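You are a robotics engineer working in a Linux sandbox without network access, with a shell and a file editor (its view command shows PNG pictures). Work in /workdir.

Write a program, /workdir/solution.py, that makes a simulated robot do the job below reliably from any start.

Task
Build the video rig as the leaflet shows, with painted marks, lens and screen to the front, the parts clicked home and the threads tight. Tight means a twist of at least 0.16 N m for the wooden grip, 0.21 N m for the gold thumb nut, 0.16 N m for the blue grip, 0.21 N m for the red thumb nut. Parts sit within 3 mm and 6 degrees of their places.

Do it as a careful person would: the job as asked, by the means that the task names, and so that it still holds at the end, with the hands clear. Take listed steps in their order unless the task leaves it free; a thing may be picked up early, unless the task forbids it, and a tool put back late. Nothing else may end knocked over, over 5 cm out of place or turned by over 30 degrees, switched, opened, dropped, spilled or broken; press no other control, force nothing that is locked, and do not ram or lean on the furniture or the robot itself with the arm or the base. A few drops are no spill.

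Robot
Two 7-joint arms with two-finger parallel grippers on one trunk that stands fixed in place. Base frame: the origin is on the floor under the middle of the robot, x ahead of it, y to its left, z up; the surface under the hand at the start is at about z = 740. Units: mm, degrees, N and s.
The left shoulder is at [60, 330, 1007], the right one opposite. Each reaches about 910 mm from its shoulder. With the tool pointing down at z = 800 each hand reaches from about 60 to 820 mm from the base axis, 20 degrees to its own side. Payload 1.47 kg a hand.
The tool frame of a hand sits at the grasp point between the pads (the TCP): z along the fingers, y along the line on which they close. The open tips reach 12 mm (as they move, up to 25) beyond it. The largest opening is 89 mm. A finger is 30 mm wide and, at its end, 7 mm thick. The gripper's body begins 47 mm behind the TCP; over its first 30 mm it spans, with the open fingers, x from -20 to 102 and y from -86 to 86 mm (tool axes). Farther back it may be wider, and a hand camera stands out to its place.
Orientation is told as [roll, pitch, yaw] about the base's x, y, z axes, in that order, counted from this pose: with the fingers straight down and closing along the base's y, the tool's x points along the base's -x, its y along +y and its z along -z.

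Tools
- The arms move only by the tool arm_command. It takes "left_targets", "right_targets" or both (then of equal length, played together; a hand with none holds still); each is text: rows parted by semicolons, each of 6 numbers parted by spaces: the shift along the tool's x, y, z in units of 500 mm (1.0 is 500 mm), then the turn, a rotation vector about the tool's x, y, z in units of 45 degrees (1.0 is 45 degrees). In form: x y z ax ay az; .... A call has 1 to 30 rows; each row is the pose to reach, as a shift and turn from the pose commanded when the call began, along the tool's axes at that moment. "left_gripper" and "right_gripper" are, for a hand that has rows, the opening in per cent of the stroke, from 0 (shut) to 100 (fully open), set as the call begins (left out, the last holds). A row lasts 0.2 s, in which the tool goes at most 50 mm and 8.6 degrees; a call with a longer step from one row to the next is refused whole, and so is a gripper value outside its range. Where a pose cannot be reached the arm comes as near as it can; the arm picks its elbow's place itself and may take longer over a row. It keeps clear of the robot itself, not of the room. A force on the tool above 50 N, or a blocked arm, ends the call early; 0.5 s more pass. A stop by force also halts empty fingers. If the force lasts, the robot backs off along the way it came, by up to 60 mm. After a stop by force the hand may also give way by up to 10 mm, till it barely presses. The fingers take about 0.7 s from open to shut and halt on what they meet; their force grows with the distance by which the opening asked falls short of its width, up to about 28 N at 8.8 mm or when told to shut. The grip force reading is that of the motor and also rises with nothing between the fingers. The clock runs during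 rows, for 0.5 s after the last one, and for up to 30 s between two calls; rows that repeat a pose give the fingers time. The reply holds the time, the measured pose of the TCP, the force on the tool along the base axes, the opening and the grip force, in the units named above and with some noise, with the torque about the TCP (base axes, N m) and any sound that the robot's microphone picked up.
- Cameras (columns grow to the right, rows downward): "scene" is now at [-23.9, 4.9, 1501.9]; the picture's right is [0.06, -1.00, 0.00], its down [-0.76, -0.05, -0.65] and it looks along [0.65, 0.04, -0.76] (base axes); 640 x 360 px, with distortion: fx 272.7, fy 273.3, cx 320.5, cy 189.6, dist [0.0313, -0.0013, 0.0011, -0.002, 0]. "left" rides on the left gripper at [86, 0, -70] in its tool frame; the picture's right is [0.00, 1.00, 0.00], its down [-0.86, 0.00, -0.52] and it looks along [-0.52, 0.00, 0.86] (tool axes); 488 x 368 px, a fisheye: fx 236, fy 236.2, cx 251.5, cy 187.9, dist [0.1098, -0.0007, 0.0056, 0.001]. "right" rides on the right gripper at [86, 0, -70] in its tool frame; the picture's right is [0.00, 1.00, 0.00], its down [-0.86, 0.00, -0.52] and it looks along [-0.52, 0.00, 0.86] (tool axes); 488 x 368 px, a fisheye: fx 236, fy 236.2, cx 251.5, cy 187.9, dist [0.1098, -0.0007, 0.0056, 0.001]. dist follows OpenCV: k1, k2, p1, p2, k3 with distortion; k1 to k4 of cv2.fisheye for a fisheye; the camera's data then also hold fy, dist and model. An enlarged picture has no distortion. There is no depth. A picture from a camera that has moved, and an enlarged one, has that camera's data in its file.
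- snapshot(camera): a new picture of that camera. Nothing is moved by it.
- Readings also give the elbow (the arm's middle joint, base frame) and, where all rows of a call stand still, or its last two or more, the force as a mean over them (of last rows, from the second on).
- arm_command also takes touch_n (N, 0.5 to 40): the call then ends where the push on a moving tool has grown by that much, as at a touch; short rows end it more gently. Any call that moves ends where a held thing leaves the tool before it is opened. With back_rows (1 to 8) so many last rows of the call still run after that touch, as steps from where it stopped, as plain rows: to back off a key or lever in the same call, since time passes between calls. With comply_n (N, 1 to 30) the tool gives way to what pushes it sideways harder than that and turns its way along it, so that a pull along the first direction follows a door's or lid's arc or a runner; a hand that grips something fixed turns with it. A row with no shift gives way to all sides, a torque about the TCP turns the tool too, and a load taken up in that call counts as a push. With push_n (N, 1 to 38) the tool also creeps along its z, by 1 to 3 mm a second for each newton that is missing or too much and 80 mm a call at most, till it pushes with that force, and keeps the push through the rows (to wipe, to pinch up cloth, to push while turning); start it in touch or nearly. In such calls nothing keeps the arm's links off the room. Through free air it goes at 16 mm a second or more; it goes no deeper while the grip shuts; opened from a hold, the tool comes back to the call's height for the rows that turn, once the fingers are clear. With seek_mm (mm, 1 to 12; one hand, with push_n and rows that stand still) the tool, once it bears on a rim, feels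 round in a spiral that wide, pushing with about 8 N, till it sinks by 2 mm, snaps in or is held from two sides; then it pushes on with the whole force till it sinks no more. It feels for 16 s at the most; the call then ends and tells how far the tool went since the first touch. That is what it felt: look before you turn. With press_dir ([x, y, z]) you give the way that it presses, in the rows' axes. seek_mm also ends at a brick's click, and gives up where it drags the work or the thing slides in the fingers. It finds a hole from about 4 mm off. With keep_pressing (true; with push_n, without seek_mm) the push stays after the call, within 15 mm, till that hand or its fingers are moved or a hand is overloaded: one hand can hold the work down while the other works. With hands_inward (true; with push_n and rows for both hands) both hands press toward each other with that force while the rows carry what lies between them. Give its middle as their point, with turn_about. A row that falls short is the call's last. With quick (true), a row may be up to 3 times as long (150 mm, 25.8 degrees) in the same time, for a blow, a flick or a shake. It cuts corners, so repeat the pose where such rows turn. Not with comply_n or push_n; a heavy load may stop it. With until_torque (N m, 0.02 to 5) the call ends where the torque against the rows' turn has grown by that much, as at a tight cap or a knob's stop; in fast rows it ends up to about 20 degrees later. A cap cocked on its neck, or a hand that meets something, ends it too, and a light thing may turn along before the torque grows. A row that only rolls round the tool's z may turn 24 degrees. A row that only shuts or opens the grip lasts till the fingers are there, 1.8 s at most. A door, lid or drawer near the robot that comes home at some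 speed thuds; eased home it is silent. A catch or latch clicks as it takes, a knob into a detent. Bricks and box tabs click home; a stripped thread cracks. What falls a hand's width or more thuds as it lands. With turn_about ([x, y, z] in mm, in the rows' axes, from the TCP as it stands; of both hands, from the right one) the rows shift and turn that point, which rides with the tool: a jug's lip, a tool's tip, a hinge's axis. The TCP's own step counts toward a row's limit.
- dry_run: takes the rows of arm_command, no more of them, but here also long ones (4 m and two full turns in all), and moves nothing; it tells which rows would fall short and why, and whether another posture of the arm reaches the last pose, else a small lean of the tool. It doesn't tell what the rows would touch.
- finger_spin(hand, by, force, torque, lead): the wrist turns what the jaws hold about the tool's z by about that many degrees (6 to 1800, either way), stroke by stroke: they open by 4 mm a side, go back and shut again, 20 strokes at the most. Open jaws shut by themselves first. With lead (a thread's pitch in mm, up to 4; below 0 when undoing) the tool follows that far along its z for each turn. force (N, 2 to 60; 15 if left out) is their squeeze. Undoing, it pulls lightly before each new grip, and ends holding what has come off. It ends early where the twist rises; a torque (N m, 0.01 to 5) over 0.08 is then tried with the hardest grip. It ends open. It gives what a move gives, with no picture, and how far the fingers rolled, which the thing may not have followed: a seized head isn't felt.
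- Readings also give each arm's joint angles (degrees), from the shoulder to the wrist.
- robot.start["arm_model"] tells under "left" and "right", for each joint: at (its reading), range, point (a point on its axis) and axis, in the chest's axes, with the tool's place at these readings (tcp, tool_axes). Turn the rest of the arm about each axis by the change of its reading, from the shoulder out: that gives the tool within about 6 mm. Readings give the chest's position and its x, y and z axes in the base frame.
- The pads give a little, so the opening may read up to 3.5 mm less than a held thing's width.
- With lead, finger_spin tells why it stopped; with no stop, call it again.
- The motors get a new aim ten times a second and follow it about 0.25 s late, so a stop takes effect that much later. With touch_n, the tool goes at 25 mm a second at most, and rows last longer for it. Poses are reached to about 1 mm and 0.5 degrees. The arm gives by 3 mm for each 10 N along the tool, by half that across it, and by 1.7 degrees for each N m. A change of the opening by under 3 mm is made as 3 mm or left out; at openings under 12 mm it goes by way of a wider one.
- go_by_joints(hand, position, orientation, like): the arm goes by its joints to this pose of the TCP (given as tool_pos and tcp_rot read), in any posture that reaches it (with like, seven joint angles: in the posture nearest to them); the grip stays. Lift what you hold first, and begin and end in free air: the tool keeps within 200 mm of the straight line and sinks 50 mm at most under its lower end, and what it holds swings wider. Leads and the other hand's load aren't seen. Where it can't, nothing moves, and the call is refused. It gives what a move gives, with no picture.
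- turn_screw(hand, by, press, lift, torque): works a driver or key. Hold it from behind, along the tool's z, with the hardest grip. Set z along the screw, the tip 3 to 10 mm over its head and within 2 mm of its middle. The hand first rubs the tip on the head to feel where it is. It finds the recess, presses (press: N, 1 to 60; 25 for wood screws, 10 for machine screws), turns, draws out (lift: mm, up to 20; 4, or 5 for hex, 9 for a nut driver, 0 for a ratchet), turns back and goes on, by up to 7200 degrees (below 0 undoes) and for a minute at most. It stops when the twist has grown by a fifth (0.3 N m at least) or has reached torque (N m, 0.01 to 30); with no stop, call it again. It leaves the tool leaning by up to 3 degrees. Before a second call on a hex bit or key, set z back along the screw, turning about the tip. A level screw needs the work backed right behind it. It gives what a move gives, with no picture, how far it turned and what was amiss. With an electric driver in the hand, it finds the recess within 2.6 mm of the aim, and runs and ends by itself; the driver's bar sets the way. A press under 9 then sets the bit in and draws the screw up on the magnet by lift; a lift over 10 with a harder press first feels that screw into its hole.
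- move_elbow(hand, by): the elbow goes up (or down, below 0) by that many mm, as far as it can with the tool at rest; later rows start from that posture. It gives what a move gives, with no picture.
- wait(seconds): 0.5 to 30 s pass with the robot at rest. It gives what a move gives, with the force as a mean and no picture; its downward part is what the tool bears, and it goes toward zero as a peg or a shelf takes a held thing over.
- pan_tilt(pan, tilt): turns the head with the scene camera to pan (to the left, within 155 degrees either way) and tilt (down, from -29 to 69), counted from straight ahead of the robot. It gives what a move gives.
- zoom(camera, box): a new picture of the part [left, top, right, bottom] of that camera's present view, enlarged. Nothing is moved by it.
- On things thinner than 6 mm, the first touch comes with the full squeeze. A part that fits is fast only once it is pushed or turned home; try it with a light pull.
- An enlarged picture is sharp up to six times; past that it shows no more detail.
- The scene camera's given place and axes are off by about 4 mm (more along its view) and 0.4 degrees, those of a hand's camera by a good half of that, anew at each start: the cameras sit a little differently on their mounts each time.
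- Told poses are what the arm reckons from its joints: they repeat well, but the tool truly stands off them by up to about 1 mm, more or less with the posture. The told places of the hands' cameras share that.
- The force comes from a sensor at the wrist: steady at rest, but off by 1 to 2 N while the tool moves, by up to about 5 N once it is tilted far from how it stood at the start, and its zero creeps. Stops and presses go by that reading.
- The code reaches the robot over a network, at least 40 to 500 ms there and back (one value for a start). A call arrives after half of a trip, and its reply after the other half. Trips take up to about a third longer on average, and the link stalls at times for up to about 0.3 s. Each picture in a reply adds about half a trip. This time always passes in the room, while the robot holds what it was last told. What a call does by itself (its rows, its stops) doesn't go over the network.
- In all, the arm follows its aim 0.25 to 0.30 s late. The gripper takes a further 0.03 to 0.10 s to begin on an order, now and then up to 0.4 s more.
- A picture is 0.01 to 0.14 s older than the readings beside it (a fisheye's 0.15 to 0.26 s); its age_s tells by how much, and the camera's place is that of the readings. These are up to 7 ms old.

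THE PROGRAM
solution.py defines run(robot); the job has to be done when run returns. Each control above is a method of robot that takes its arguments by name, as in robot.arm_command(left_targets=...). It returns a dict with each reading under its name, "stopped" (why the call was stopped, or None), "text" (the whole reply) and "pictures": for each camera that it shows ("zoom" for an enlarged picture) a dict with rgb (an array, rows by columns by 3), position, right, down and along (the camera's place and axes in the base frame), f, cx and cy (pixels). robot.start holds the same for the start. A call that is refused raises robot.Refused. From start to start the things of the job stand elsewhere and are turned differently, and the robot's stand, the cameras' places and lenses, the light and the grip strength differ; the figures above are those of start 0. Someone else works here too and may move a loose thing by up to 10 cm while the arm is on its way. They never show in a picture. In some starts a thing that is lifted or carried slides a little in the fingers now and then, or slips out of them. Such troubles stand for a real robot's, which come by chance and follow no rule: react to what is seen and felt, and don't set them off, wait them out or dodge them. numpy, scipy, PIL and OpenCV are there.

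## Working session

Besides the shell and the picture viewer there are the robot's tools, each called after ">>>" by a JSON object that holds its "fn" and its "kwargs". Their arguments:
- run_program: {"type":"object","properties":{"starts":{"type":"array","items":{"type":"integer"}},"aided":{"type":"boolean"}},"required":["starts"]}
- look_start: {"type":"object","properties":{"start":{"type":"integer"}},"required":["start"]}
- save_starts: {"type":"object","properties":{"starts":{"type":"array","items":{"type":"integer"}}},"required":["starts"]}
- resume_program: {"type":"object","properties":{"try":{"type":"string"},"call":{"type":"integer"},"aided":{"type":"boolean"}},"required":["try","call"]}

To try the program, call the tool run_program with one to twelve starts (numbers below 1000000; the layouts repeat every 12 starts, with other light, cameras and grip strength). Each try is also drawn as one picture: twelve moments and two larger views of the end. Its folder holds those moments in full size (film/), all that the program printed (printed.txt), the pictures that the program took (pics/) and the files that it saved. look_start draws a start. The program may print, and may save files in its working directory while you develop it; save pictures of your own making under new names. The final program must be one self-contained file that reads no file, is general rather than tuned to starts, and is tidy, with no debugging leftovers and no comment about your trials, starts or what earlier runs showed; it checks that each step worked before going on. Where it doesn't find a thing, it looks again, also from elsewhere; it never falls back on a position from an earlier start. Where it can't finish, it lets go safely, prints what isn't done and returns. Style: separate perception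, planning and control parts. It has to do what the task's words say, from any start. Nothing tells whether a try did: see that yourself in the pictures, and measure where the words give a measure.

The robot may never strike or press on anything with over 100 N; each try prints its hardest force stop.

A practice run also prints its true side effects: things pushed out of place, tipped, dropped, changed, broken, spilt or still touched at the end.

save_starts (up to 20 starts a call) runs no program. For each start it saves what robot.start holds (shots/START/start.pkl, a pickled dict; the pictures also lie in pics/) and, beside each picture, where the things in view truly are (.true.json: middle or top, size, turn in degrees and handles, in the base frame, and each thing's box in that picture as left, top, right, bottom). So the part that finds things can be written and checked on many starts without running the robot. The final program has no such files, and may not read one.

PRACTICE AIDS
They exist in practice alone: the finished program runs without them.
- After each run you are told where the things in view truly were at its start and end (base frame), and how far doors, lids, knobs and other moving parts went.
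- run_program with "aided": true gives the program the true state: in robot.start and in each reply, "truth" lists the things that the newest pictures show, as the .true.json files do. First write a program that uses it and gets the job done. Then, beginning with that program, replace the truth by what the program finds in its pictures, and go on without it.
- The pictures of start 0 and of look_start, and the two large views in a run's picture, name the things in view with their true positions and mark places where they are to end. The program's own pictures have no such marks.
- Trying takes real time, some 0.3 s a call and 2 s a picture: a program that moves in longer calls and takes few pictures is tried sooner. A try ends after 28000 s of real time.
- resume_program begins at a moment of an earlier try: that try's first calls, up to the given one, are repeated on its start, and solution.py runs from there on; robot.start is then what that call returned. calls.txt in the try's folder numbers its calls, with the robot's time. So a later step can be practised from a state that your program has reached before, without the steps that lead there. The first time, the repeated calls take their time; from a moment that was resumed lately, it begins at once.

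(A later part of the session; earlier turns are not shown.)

View /workdir/v/a.png

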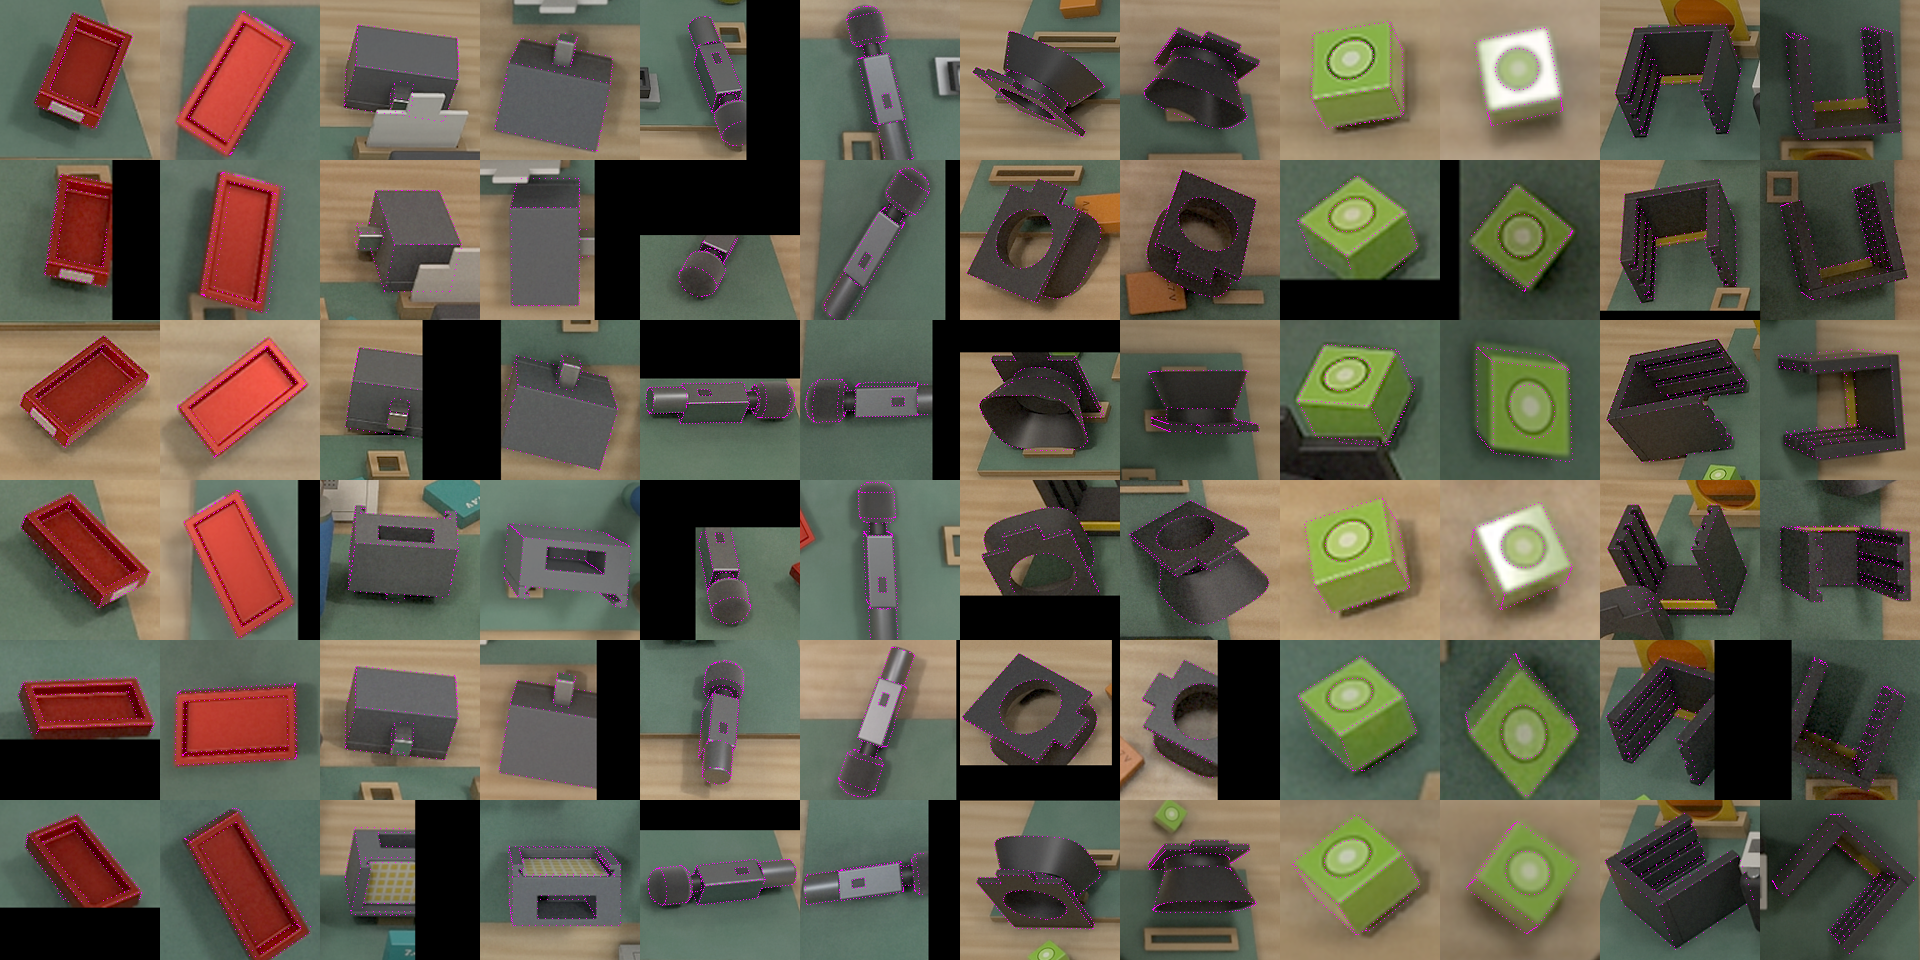

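View /workdir/v/b.png

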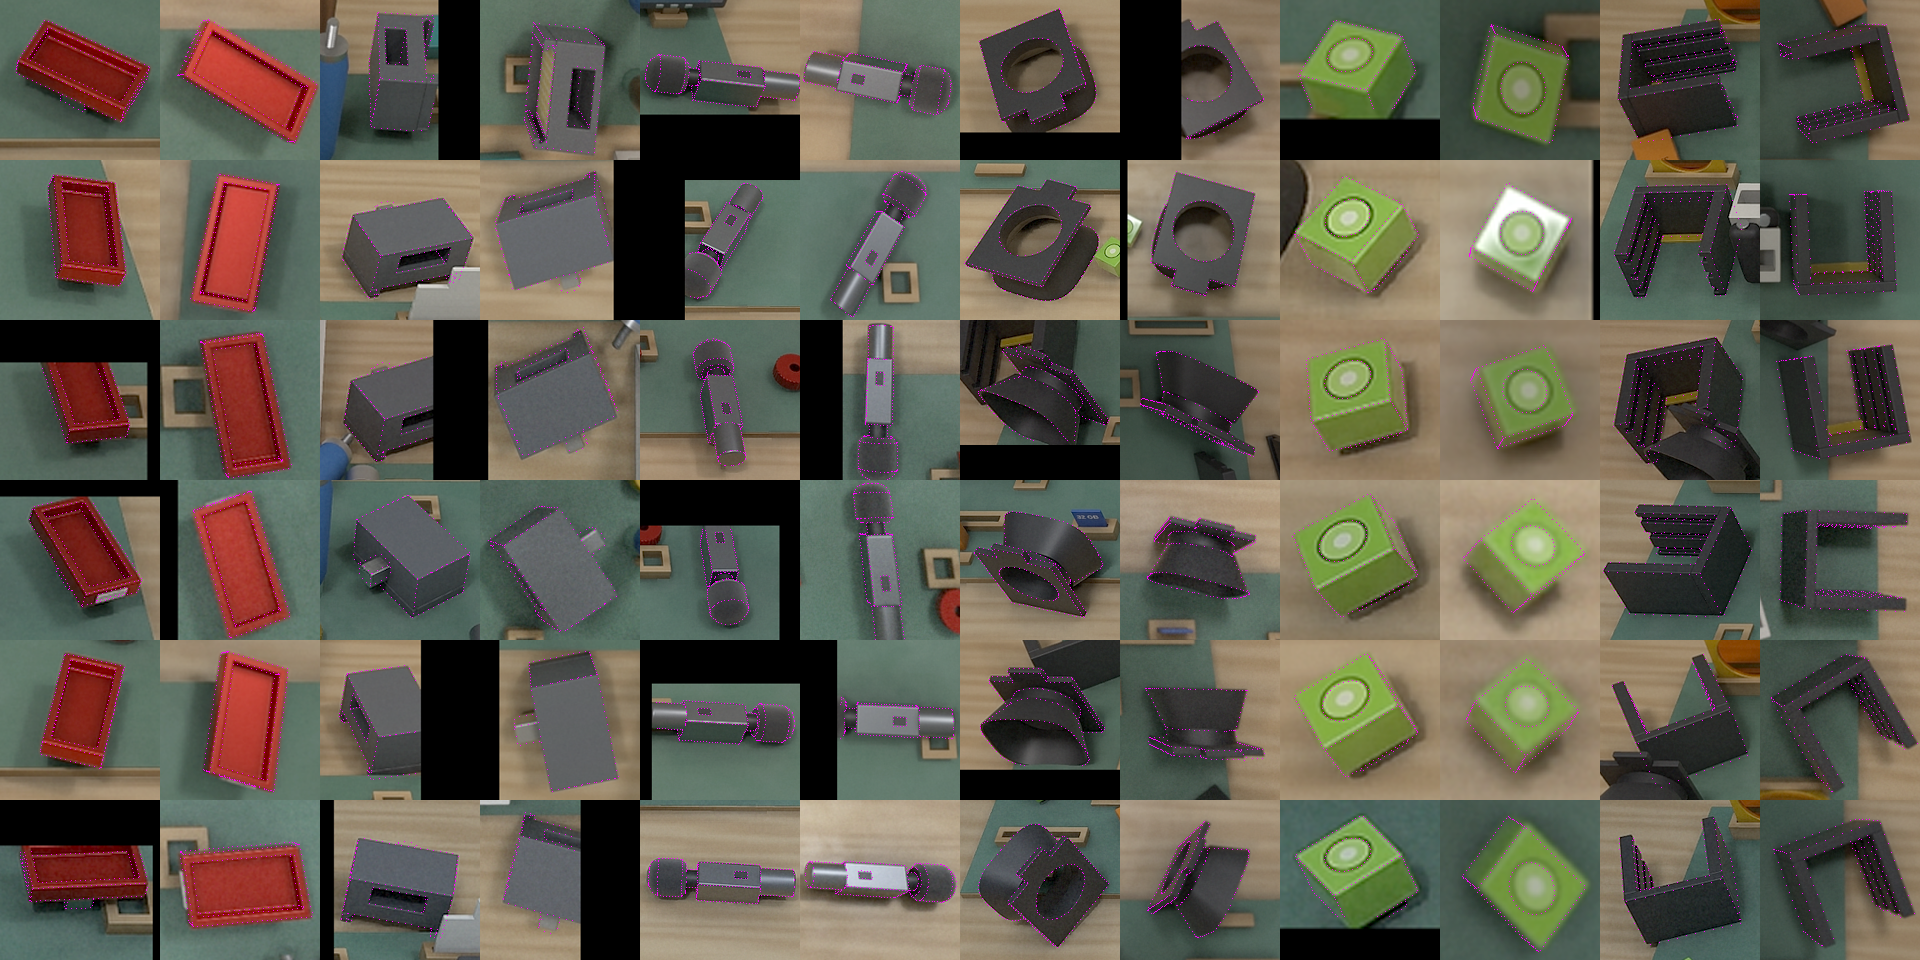

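```bash
cd /workdir; ls; wc -l src/*.py; cat src/a_common.py
```

```text
__pycache__
all4.sh
build.py
data1.py
dcal.py
dd.py
dev0.py
dkin.py
dmodel.py
fit1.py
fit2.py
fits.txt
kin0.py
lev.py
mosaic.py
pics
rectg.py
rig.py
runs
s2.pkl
s5.pkl
sheet.py
shots
solution.py
src
start0
t1.py
t2.py
t3.py
t4.py
t5.py
t6.py
t7.py
t8.py
tile.py
v
  267 src/a_common.py
  229 src/b_parts.py
   63 src/c_robot.py
  195 src/d_perception.py
  482 src/e_finding.py
 1236 total
"""Builds the video rig of the leaflet with two arms.

The file has five parts: geometry and part models, perception, planning, control, and the job itself.
Units are mm, N and degrees; a pose is a 4 x 4 matrix. Every part's own frame is the base frame as the
part sits in the finished rig: the front is -x, and z = 0 is its lowest face.
"""
import itertools
import os
from dataclasses import dataclass, field
from functools import cached_property, lru_cache

os.environ.setdefault("OPENBLAS_NUM_THREADS", "1")

import cv2
import numpy as np
from scipy.optimize import least_squares
from scipy.spatial import ConvexHull
from scipy.spatial.transform import Rotation

cv2.setNumThreads(1)

X, Y, Z = np.eye(3)
HANDS = ("left", "right")


class Trouble(Exception):
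    """A step did not work out; the caller may look again and retry."""


# ======================================================================================================
# Geometry
# ======================================================================================================

def unit(v):
    v = np.asarray(v, float)
    return v / np.maximum(np.linalg.norm(v, axis=-1, keepdims=True), 1e-12)


def rot(vector):
    """Rotation matrices from rotation vectors in degrees."""
    return Rotation.from_rotvec(np.array(vector, float), degrees=True).as_matrix()


def rotvec(R):
    return Rotation.from_matrix(R).as_rotvec(degrees=True)


def pose(p=(0, 0, 0), R=np.eye(3)):
    p, R = np.asarray(p, float), np.asarray(R, float)
    T = np.zeros(np.broadcast_shapes(p.shape[:-1], R.shape[:-2]) + (4, 4))
    T[..., :3, :3], T[..., :3, 3], T[..., 3, 3] = R, p, 1
    return T


def inv(T):
    R = np.swapaxes(T[..., :3, :3], -1, -2)
    return pose(-(R @ T[..., :3, 3:])[..., 0], R)


def apply(T, points):
    return np.asarray(points) @ np.swapaxes(T[..., :3, :3], -1, -2) + (T[:3, 3] if T.ndim == 2 else T[..., None, :3, 3])


def shifted(T, by):
    return pose(by) @ T


def turned(T, vector, about):
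    """The pose turned by a rotation vector (base axes) about a point."""
    R = rot(vector)
    return pose(about - (R @ np.asarray(about)[..., None])[..., 0], R) @ T


def gap(A, B):
    """Distance and angle between two poses."""
    cosine = (np.einsum("...ij,...ij", A[..., :3, :3], B[..., :3, :3]) - 1) / 2
    return np.linalg.norm(A[..., :3, 3] - B[..., :3, 3], axis=-1), np.degrees(np.arccos(np.clip(cosine, -1, 1)))


def angle(a, b):
    return np.degrees(np.arccos(np.clip(np.sum(unit(a) * unit(b), -1), -1, 1)))


def aligning(a, b):
    """The smallest rotation vector that takes direction a to direction b."""
    axis = np.cross(unit(a), unit(b))
    if np.linalg.norm(axis) < 1e-6:
        axis = np.cross(a, np.eye(3)[np.argmin(np.abs(a))])
    return unit(axis) * angle(a, b)


def between(A, B, shares):
    shares = np.asarray(shares, float)[:, None]
    return pose(A[:3, 3] + shares * (B[:3, 3] - A[:3, 3]), A[:3, :3] @ rot(shares * rotvec(A[:3, :3].T @ B[:3, :3])))


def frame_along(direction):
    """A rotation whose z is the direction."""
    return rot(aligning(Z, direction))


def sphere(count):
    """Evenly spread directions."""
    k = np.arange(count) + 0.5
    z, a = 1 - 2 * k / count, k * np.pi * (3 - 5 ** 0.5)
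    return np.c_[np.sqrt(1 - z * z) * np.cos(a), np.sqrt(1 - z * z) * np.sin(a), z]


def thinned(items, count):
    return items[np.linspace(0, len(items) - 1, count).astype(int)]


def box(xs, ys, zs, colour):
    return [(np.array(list(itertools.product(xs, ys, zs)), float), colour)]


def span(size, middle=0.0):
    return middle - size / 2, middle + size / 2


def barrel(axis, middle, rings, colour, sides=24):
    """A convex body of revolution; rings are (place along the axis, radius)."""
    a = np.arange(sides) * 2 * np.pi / sides
    points = [np.insert(np.c_[np.cos(a), np.sin(a)] * r + middle, axis, s, axis=1) for s, r in rings]
    return [(np.vstack(points), colour)]


def socket(xs, ys, zs, hole_x, hole_y, chamfer, colour):
    """Four walls round a rectangular hole with a chamfered mouth."""
    walls = []
    corners = [(0, 0), (0, 1), (1, 1), (1, 0)]
    for pair in zip(corners, corners[1:] + corners[:1]):
        points = []
        for i, j in pair:
            wide = hole_x[i] + chamfer * (2 * i - 1), hole_y[j] + chamfer * (2 * j - 1)
            points += [(xs[i], ys[j], zs[0]), (xs[i], ys[j], zs[1]), (*wide, zs[1]),
                       (hole_x[i], hole_y[j], zs[1] - chamfer), (hole_x[i], hole_y[j], zs[0])]
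        walls.append((np.array(points, float), colour))
    return walls


class Shape:
    """A union of convex pieces. A flat piece is a painted patch; the colour None stands for any."""

    def __init__(self, pieces):
        flat = [np.linalg.svd(v - v.mean(0), compute_uv=False)[2] < 1e-6 for v, _ in pieces]
        self.pieces = [pieces[i] for i in np.argsort(flat, kind="stable")]
        self.solids = len(pieces) - sum(flat)
        self.colours = [c for _, c in self.pieces]
        self.vertices = np.vstack([v for v, _ in self.pieces[:self.solids]])
        self.low, self.high = self.vertices.min(0), self.vertices.max(0)
        self.middle = (self.low + self.high) / 2
        self.radius = np.linalg.norm(self.vertices - self.middle, axis=1).max()
        planes, edges = [], []
        for index, (v, _) in enumerate(self.pieces):
            own_planes, own_edges = self._hull(v) if index < self.solids else self._patch(v)
            planes.append(own_planes)
            edges += [(v[a], v[b], index, m, n) for a, b, m, n in own_edges]
        self.planes = np.vstack(planes).astype(np.float32)
        self.starts = np.cumsum([0] + [len(p) for p in planes])
        self._sample_edges(edges, max(1.2, self.radius / 80))

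    @staticmethod
    def _hull(v):
        hull = ConvexHull(v)
        normals = hull.equations[:, :3]
        edges = []
        for i, j in zip(*np.nonzero(hull.neighbors > np.arange(len(normals))[:, None])):
            other = hull.neighbors[i, j]
            if normals[i] @ normals[other] < 0.9995:
                edges.append((*np.delete(hull.simplices[i], j), normals[i], normals[other]))
        return hull.equations[np.unique(hull.equations.round(3) + 0.0, axis=0, return_index=True)[1]], edges

    @staticmethod
    def _patch(v):
        axes = np.linalg.svd(v - v.mean(0))[2]
        hull = ConvexHull(v @ axes[:2].T)
        level = v[0] @ axes[2]
        planes = np.vstack([np.c_[hull.equations[:, :2] @ axes[:2], hull.equations[:, 2]],
                            [*axes[2], -level - 0.1], [*-axes[2], level - 0.1]])
        return planes, [(a, b, axes[2], -axes[2]) for a, b in hull.simplices]

    def _sample_edges(self, edges, pitch):
        """Keeps points on the creases, on the borders of colours and on the facets of round faces."""
        a, b, piece, m, n = (np.array(column) for column in zip(*edges))
        length = np.linalg.norm(b - a, axis=1)
        counts = np.maximum(1, np.round(length / pitch)).astype(int)
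        k = np.repeat(np.arange(len(a)), counts)
        share = np.concatenate([(np.arange(c) + 0.5) / c for c in counts])
        points, along, piece, m, n = a[k] + share[:, None] * (b - a)[k], unit(b - a)[k], piece[k], m[k], n[k]
        across = np.cross(along, m)
        inside = np.array([self.depths(points + 0.25 * (np.cos(t) * m + np.sin(t) * across)) < 1e-3
                           for t in (np.arange(16) + 0.5) * np.pi / 8])
        filled = inside.any(2).sum(0)
        colours = np.array([str(c) for c in self.colours])
        two_tone = (inside.any(0) & (colours[:self.solids] != colours[piece][:, None])).any(1)
        crease = np.sum(m * n, 1) < 0.85
        sharp = crease & ((np.abs(filled - 8) > 1) | two_tone) | (piece >= self.solids)
        keep = (filled < 15) & (sharp | ~crease & (filled <= 8))
        self.edge_points, self.edge_along, self.edge_length = points[keep], along[keep], (length / counts)[k][keep]
        self.edge_faces, self.edge_sharp = np.stack([m, n], 1)[keep], sharp[keep]

    def depths(self, points):
        """How far each point is outside each solid piece (a lower bound; negative inside)."""
        planes = self.planes[:self.starts[self.solids]]
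        heights = np.asarray(points, np.float32) @ planes[:, :3].T + planes[:, 3]
        return np.maximum.reduceat(heights, self.starts[:self.solids], axis=1)

    def distance(self, points):
        return self.depths(points).min(1)

    def cast(self, origins, directions, painted=False):
        """Where each ray enters each piece; inf if it misses."""
        count = len(self.pieces) if painted else self.solids
        planes, starts = self.planes[:self.starts[count]], self.starts[:count]
        heights = np.atleast_2d(origins).astype(np.float32) @ planes[:, :3].T + planes[:, 3]
        slopes = np.atleast_2d(directions).astype(np.float32) @ planes[:, :3].T
        slopes[slopes == 0] = 1e-9
        t = -heights / slopes
        entry = np.maximum.reduceat(np.where(slopes < 0, t, np.float32(-np.inf)), starts, axis=1)
        leave = np.minimum.reduceat(np.where(slopes > 0, t, np.float32(np.inf)), starts, axis=1)
        return np.where((entry < leave) & (leave > 0), entry, np.inf)

    def scan(self, R, pitch, painted=False):
        """A depth map, seen against the z of R: its two scales, the heights (nan if empty), the pieces hit."""
        corners = self.vertices @ R
        low, high = corners.min(0), corners.max(0)
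        us, vs = (np.linspace(a + 0.2, b - 0.2, int((b - a) / pitch) + 2) for a, b in zip(low[:2], high[:2]))
        origins = np.array(list(itertools.product(us, vs, [high[2] + 1]))) @ R.T
        entry = np.vstack([self.cast(chunk, -R[:, 2], painted) for chunk in np.array_split(origins, len(origins) // 2000 + 1)])
        heights = np.where(np.isfinite(entry.min(1)), high[2] + 1 - entry.min(1), np.nan)
        return us, vs, heights.reshape(len(us), -1), entry.argmin(1).reshape(len(us), -1)

    def surface(self, R, pitch, painted=False):
        """The points seen against the z of R, the piece of each and the area that each stands for."""
        us, vs, heights, piece = self.scan(R, pitch, painted)
        i, j = np.nonzero(np.isfinite(heights))
        area = (us[-1] - us[0]) * (vs[-1] - vs[0]) / heights.size
        return np.c_[us[i], vs[j], heights[i, j]] @ R.T, piece[i, j], area

    @cached_property
    def skin(self):
        """Points all over the outside, for checking clearances."""
        sides = [self.surface(frame_along(d), 3.5)[0] for d in (X, -X, Y, -Y, Z, -Z)]
        points = np.vstack([self.vertices, self.edge_points[self.edge_sharp][::2]] + sides)
        return points[np.sort(np.unique(np.floor(points / 1.5), axis=0, return_index=True)[1])]

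    def hides(self, points, eye):
        """Which points this shape hides from the eye."""
        rays = unit(eye - points)
        offset = self.middle - points
        ahead = np.sum(offset * rays, 1)
        near = (np.sum(offset ** 2, 1) - ahead ** 2 < self.radius ** 2) & (ahead > -self.radius)
        hidden = np.zeros(len(points), bool)
        if near.any():
            entry = self.cast(points[near] + 0.6 * rays[near], rays[near]).min(1)
            hidden[near] = entry < np.linalg.norm(eye - points[near], axis=1)
        return hidden

    def visible_edges(self, eye, most=500):
        """Indices of edge samples that make a line in a picture from the eye, and the length of each."""
        facing = np.einsum("nkj,nj->nk", self.edge_faces, eye - self.edge_points) > 0
        index = np.nonzero(np.where(self.edge_sharp, facing.any(1), facing[:, 0] != facing[:, 1]))[0]
        step = len(index) // most + 1
        index = index[::step]
        index = index[~self.hides(self.edge_points[index] + 0.1 * self.edge_faces[index].sum(1), eye)]
        return index, self.edge_length[index] * step
```

```bash
cd /workdir; cat src/b_parts.py src/c_robot.py
```

```text
# ======================================================================================================
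# The kit
# ======================================================================================================

FRONT_X, STUD_X, STUD_Y, SHOE_Y = -48.6, 45.0, 97.2, 161.0
MAT_THICKNESS = 8.0


def disc(axis, middle, place, radius, colour, sides=24):
    return barrel(axis, middle, [(place, radius)], colour, sides)


def shoe(x, y, zs, outer, colour):
    return socket(span(outer, x), span(outer, y), zs, span(15, x), span(15, y), 0.0, colour)


def foot(height):
    return box(span(13.6), span(13.6), (0, height), None)


def plate_model():
    pieces = box(span(168), span(238), (0, 12), "steel")
    for x, depth, width in ((FRONT_X, 52.8, 77.0), (STUD_X, 43.0, 57.2)):
        pieces += socket(span(depth + 7.6, x), span(width + 7.6), (12, 16.8), span(depth, x), span(width), 0.0, "black")
    for side in (1, -1):
        pieces += barrel(2, (STUD_X, side * STUD_Y), [(12, 3), (25, 3)], None, 12)
        for x, y in itertools.product(range(-70, 70, 15), (60, 75, 90, 105)):
            if y < 80 or x < 25:
                pieces += disc(2, (x, side * y), 12.5, 2.7, "black", 8)
    return pieces


def holder_model():
    pieces = box(span(51.5), span(75.8), (0, 8), "black") + box((-25.75, -22.5), span(55.8), (8, 15.6), "yellow")
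    for side in (1, -1):
        pieces += box(span(51.5), (side * 32.5, side * 37.9), (8, 77.5), "black")
        for rib in ((-25.75, -20.5), (-14.5, -3), (3, 14.5), (20.5, 25.75)):
            pieces += box(rib, (side * 27.9, side * 32.5), (8, 77.5), "black")
    return pieces


def release_model():
    return (box(span(41.6), span(55.6), (0, 13.7), "red") + box(span(13.8), span(19.6), (13.7, 18.6), None)
            + box([-21.2], span(16), (6, 11), "white")
            + box(span(34), (15, 25), [13.9], "black") + box(span(34), (-25, -15), [13.9], "black"))


def camera_model():
    depth = span(39.8)
    prism = np.vstack([box((-22.8, 20.8), span(36.8), [65], None)[0][0], box((-17, 20.8), span(27.4), [79.7], None)[0][0]])
    return (box(depth, span(111.7), (0, 4), "black") + box(depth, span(111.7), (4, 30), "white")
            + socket(depth, (0, 55.85), (30, 65), span(16, 4), span(31, 37), 0.0, "white")
            + socket(depth, (-55.85, 0), (30, 65), span(3.4, 4), span(24.8, -38), 0.0, "white")
            + [(prism, "white")] + shoe(1, 0, (79.7, 85.3), 19.5, None)
            + barrel(0, (0, 34.4), [(-19.9, 25), (-61.5, 25)], "black")
            + barrel(2, (-22, 43), [(1, 9), (4, 12), (55, 12), (61, 7)], "black", 16)
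            + box([20.1], span(76), (12, 58), None))


def card_model(size, colour):
    return box(span(size[0]), span(size[1]), (0, size[2]), colour)


def tabbed_model(size, tab, colour):
    return card_model(size, colour) + box(span(size[0]), span(tab[0]), (size[2], tab[1]), colour)


def filter_model(colour):
    glass = disc(0, (0, 39.6), -2.5, 25.3, None) + disc(0, (0, 39.6), 2.5, 25.3, None)
    return tabbed_model((4.8, 63.6, 73.4), (25.5, 91.4), colour) + glass


def hood_model():
    a = np.arange(32) * np.pi / 16
    c, s = np.cos(a), np.sin(a)
    mouth = 36 * (np.abs(c) ** 3.6 + np.abs(s) ** 3.6) ** (-1 / 3.6)
    flare = np.vstack([np.c_[0 * a - 12, 25.7 * c, 39.8 + 25.7 * s], np.c_[0 * a - 38, mouth * c, 39.8 + mouth * s]])
    return (tabbed_model((4.8, 63.6, 73.5), (25.5, 85.5), "black") + [(flare, "black")]
            + barrel(0, (0, 39.8), [(-12, 25.7), (-2.4, 25.7)], "black") + disc(0, (0, 39.8), 2.5, 23.3, None))


def level_model():
    return (box(span(20.6), span(20.6), (6, 21.7), "lime") + box(span(13.6), span(13.6), (0, 6), None)
            + disc(2, (0, 0), 21.8, 6.1, None, 16))


def grip_model(colour):
    return (barrel(2, (0, 0), [(0, 12.3), (17, 12.3)], None)
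            + barrel(2, (0, 0), [(17, 12.8), (28, 14.9), (108, 14.9), (119, 13)], colour)
            + barrel(2, (0, 0), [(119, 12.5), (125, 12.5)], None) + barrel(2, (0, 0), [(125, 3), (146, 3)], None, 12))


def bar_model():
    pieces = box(span(28), span(360), (0, 9.6), "steel")
    for y in (-SHOE_Y, 0, SHOE_Y):
        pieces += shoe(0, y, (9.6, 22.5), 22, "black")
    for side in (1, -1):
        marks = (side * 21, side * 75.5)
        pieces += disc(2, (0, side * STUD_Y), 9.7, 5, None, 16) + box((-14, -6.3), marks, [9.7], "red")
        pieces += box([-14.1], marks, (1, 9.6), "red")
    return pieces


def nut_model(colour):
    return (barrel(2, (0, 0), [(4, 14.7), (14.7, 14.7)], colour) + barrel(2, (0, 0), [(0, 10), (4, 10)], colour)
            + disc(2, (0, 0), 14.8, 4.3, None, 16) + disc(2, (0, 0), -0.1, 4.3, None, 16))


def mount_model():
    return (socket(span(58), span(30.5), (21.8, 28.4), span(51), span(23), 0.0, "red") + foot(18.3)
            + box(span(58), span(30.5), (18.3, 21.8), "red") + box([-29.3], span(16), (20.5, 26), "white"))


def light_model():
    pieces = (socket(span(33.5), span(75.4), (30, 67.6), span(15.7, 4), span(41), 0.0, "grey") + foot(18.4)
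              + box(span(33.5), span(75.4), (18.4, 30), "grey") + box((-25.3, -16.75), span(75.4), (18.4, 21.2), "grey")
              + box([-17], span(61), (22, 63), "leds"))
    for side in (1, -1):
        pieces += box((-22.2, -16.75), (side * 33.6, side * 37.7), (21.2, 67.6), "grey")
        pieces += box((-25.3, -22.2), (side * 30, side * 37.7), (21.2, 67.6), "grey")
    return pieces


def monitor_model():
    return box(span(15.8), span(86.3), (18.6, 74.8), "grey") + box([-8.1], span(78), (24, 70.3), "screen") + foot(18.6)


def mic_model():
    axis = (0, 16.9)
    return (box(span(49), span(20.5), (0, 25.4), "metal") + barrel(0, axis, [(24.5, 10.4), (50.7, 10.4)], "metal")
            + barrel(0, axis, [(-33.5, 7), (-24.5, 7)], "black") + box(span(10.2, 9.3), span(6.4), [25.7], "black")
            + barrel(0, axis, [(-63.1, 7), (-61, 11.4), (-56, 14.9), (-37, 14.9), (-33.5, 11.3)], "grey"))


@dataclass(eq=False)
class Part:
    """A kind of thing, and how it goes into the rig."""
    name: str
    model: list
    parent: str = None
    seat: tuple = (0, 0, 0)     # its place in the parent's frame
    entry: float = 0.0          # how far it goes into or over its parent
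    joint: str = "click"        # "click", "thread" or "lay"
    turns: int = 1              # in how many turns about z it looks the same
    press: tuple = ()           # points on its top where it can be pressed home
    mark: tuple = None          # the box of the mark on its front, its colour, and the share that the colour covers
    tight: float = 0.0          # the twist that its thread needs
    travel: float = 0.0         # how far its thread draws it down
    fixed: bool = False         # it is always found upright

    @cached_property
    def shape(self):
        return Shape(self.model)

    @cached_property
    def bulk(self):
        """Its centre of mass and a guess of its weight."""
        axes = [np.linspace(a, b, 25)[1::2] for a, b in zip(self.shape.low, self.shape.high)]
        grid = np.array(list(itertools.product(*axes)))
        inside = self.shape.distance(grid) < 0
        return grid[inside].mean(0), inside.mean() * np.prod(self.shape.high - self.shape.low) * 1e-5

    @cached_property
    def spins(self):
        """The turns that leave it as it is."""
        return pose(R=rot(np.outer(np.arange(self.turns) * 360 / self.turns, Z)))

    @cached_property
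    def faces(self):
        """The ways in which it can lie: its downward direction, and the lean in degrees that topples it."""
        if self.fixed:
            return [(-Z, 90.0)]
        vertices, centre = self.shape.vertices, self.bulk[0]
        found = []
        for *down, offset in np.unique(ConvexHull(vertices).equations.round(4) + 0.0, axis=0):
            R = frame_along(down)
            base = (vertices[vertices @ down + offset > -0.3] - centre) @ R
            room = -ConvexHull(base[:, :2], qhull_options="QJ").equations[:, 2].max()
            found.append((np.array(down), np.degrees(np.arctan2(room, base[:, 2].max()))))
        faces = []
        for down, lean in sorted(found, key=lambda face: -face[1]):
            if lean > 2 and all(angle(self.spins[:, :3, :3] @ down, other).min() > 14 for other, _ in faces):
                faces.append((down, lean))
        return faces


def label(size, colour):
    return ([-size[0] / 2], span(size[1] * 0.6), (size[2] - 16, size[2] - 6)), colour, 0.15


ORANGE, TEAL, CARD = (14.6, 29.7, 43.7), (14.4, 39.5, 47.5), (2.1, 23.8, 31.7)
ROUND = 24
PLATE = Part("base plate", plate_model(), fixed=True)
KIT = [
    Part("filter holder", holder_model(), "base plate", (FRONT_X, 0, 12), 4,
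         press=[(0, 0, 8)], mark=(([-25.75], span(50), (9, 14.5)), "yellow", 0.9)),
    Part("release plate", release_model(), "base plate", (STUD_X, 0, 12), 4,
         press=[(0, 0, 19)], mark=(([-21.2], span(13), (7, 10)), "white", 0.9)),
    Part("camera", camera_model(), "release plate", (0, 0, 14), 5, press=[(1, 0, 86)]),
    Part("orange battery", card_model(ORANGE, "orange"), "camera", (4, 37, 31), 34,
         press=[(0, 0, 44)], mark=label(ORANGE, "black")),
    Part("bubble level", level_model(), "camera", (1, 0, 80), 6, turns=4, press=[(0, 0, 22)]),
    Part("memory card", card_model(CARD, "blue"), "camera", (4, -38, 43), 22,
         press=[(0, 0, 32)], mark=label(CARD, "white")),
    Part("purple filter", filter_model("purple"), "filter holder", (17.5, 0, 8), 70, turns=2, press=[(0, 0, 92)]),
    Part("yellow filter", filter_model("yellow"), "filter holder", (0, 0, 8), 70, turns=2, press=[(0, 0, 92)]),
    Part("lens hood", hood_model(), "filter holder", (-17.5, 0, 8), 70, press=[(0, 0, 86)]),
    Part("wooden grip", grip_model("brown"), "base plate", (STUD_X, STUD_Y, 12), 13, "thread", ROUND, tight=0.16, travel=6),
    Part("blue grip", grip_model("blue"), "base plate", (STUD_X, -STUD_Y, 12), 13, "thread", ROUND, tight=0.16, travel=6),
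    Part("top bar", bar_model(), "base plate", (STUD_X, 0, 137), 21, "lay",
         mark=(((-13, -7.5), (25, 72), [9.7]), "red", 0.9)),
    Part("gold thumb nut", nut_model("gold"), "top bar", (0, STUD_Y, 10), 11, "thread", ROUND, tight=0.21, travel=6),
    Part("red thumb nut", nut_model("red"), "top bar", (0, -STUD_Y, 10), 11, "thread", ROUND, tight=0.21, travel=6),
    Part("mic mount", mount_model(), "top bar", (0, SHOE_Y, 10), 13,
         press=[(0, 0, 22)], mark=(([-29.3], span(12), (21.5, 25)), "white", 0.9)),
    Part("LED light", light_model(), "top bar", (0, 0, 10), 13, press=[(0, 0, 68)]),
    Part("monitor", monitor_model(), "top bar", (0, -SHOE_Y, 10), 13,
         press=[(0, 0, 75)], mark=(([-8.1], span(70), (28, 66)), "screen", 0.9)),
    Part("diffuser", tabbed_model((3.9, 65.4, 45), (23.5, 61.5), "white"), "LED light", (-19.5, 0, 21.2), 46,
         turns=2, press=[(0, 0, 62)]),
    Part("teal battery", card_model(TEAL, "teal"), "LED light", (4, 0, 32), 36,
         press=[(0, 0, 48)], mark=label(TEAL, "white")),
    Part("microphone", mic_model(), "mic mount", (0, 0, 21.8), 6.6, press=[(0, 0, 26)]),
]
PARTS = {part.name: part for part in [PLATE] + KIT}
LEAFLET = Part("leaflet", [(np.array([(x, y, z) for y in span(425) for x, z in ((0, 0), (160, 0), (160, 260))], float), "white")],
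               fixed=True)


# ======================================================================================================
# The robot's build
# ======================================================================================================

DOWN = np.diag([-1.0, 1.0, -1.0])       # the tool's axes at roll, pitch and yaw 0
SIDE = {"left": 1, "right": -1}
STROKE = 89.0
ARM_LENGTH, HAND_LENGTH, WRIST_OFFSET = 648.8, 247.0, 76.0
HAND_CAMERA = pose((86, 0, -70), np.array([[0, 1, 0], [-0.8555, 0, -0.5178], [-0.5178, 0, 0.8555]]).T)


def shoulder(hand):
    return np.array([60.0, 330.0 * SIDE[hand], 1007.0])


def upright_tool(position, yaw):
    """The tool pointing straight down."""
    return pose(position, rot(np.multiply.outer(yaw, Z)) @ DOWN)


def lean(T):
    return angle(T[..., :3, 2], -Z)


def posture(hand, T):
    """For tool poses: how much farther the arm could stretch, the roll of its last joint, and its wrist."""
    away = np.einsum("...ji,...j", T[..., :3, :3], T[..., :3, 3] - shoulder(hand))
    radial = np.hypot(away[..., 0], away[..., 1])
    slack = ARM_LENGTH - np.hypot(away[..., 2] - HAND_LENGTH, radial - WRIST_OFFSET)
    local = -WRIST_OFFSET * unit(away * [1, 1, 0]) - HAND_LENGTH * Z
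    wrist = T[..., :3, 3] + np.einsum("...ij,...j", T[..., :3, :3], local)
    return slack, np.degrees(np.arctan2(away[..., 1], away[..., 0])), wrist


def reaches(hand, T, slack=12.0, roll=152.0):
    spare, turn, wrist = posture(hand, T)
    return (spare > slack) & (spare < 400) & (np.abs(turn) < roll) & (wrist[..., 2] > 880) & (lean(T) < 66)


def fingertip(opening):
    """How far the fingertips reach beyond the tool's origin."""
    return 25.3 - 55 * (1 - np.sqrt(1 - ((np.minimum(opening, STROKE) / 2 - 9) / 55) ** 2))


def finger_boxes(opening):
    """The fingers and the palm as boxes (low and high corner) in the half y > 0 of the tool's frame."""
    tip, half, knee = fingertip(opening), opening / 2, 51 + 0.42 * opening
    return np.array([[(-15, half, tip - 40), (15, half + 6.5, tip)],
                     [(-7.5, half, tip - 40), (7.5, half + 12.5, tip - 12)],
                     [(-14, half + 1.5, tip - 60), (14, half + 16, tip - 38)],
                     [(-14, -1, -62), (14, half + 2, tip - 58)],
                     [(-8, half + 12, -90), (8, (half + 16 + knee) / 2, tip - 48)],
                     [(-8, half + 12, -90), (8, knee, -32 - 0.3 * opening)],
                     [(-22, -1, -150), (22, 52, -45)]])


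def hand_boxes(opening):
    """The whole hand with its camera and flange."""
    return np.vstack([finger_boxes(opening),
                      [[(-37, -1, -150), (37, 52, -75)], [(-57, -1, -118), (-30, 22, -80)], [(70, -1, -100), (112, 15, -60)],
                       [(30, -1, -122), (86, 15, -85)], [(-42, -1, -290), (42, 42, -150)]]])
```

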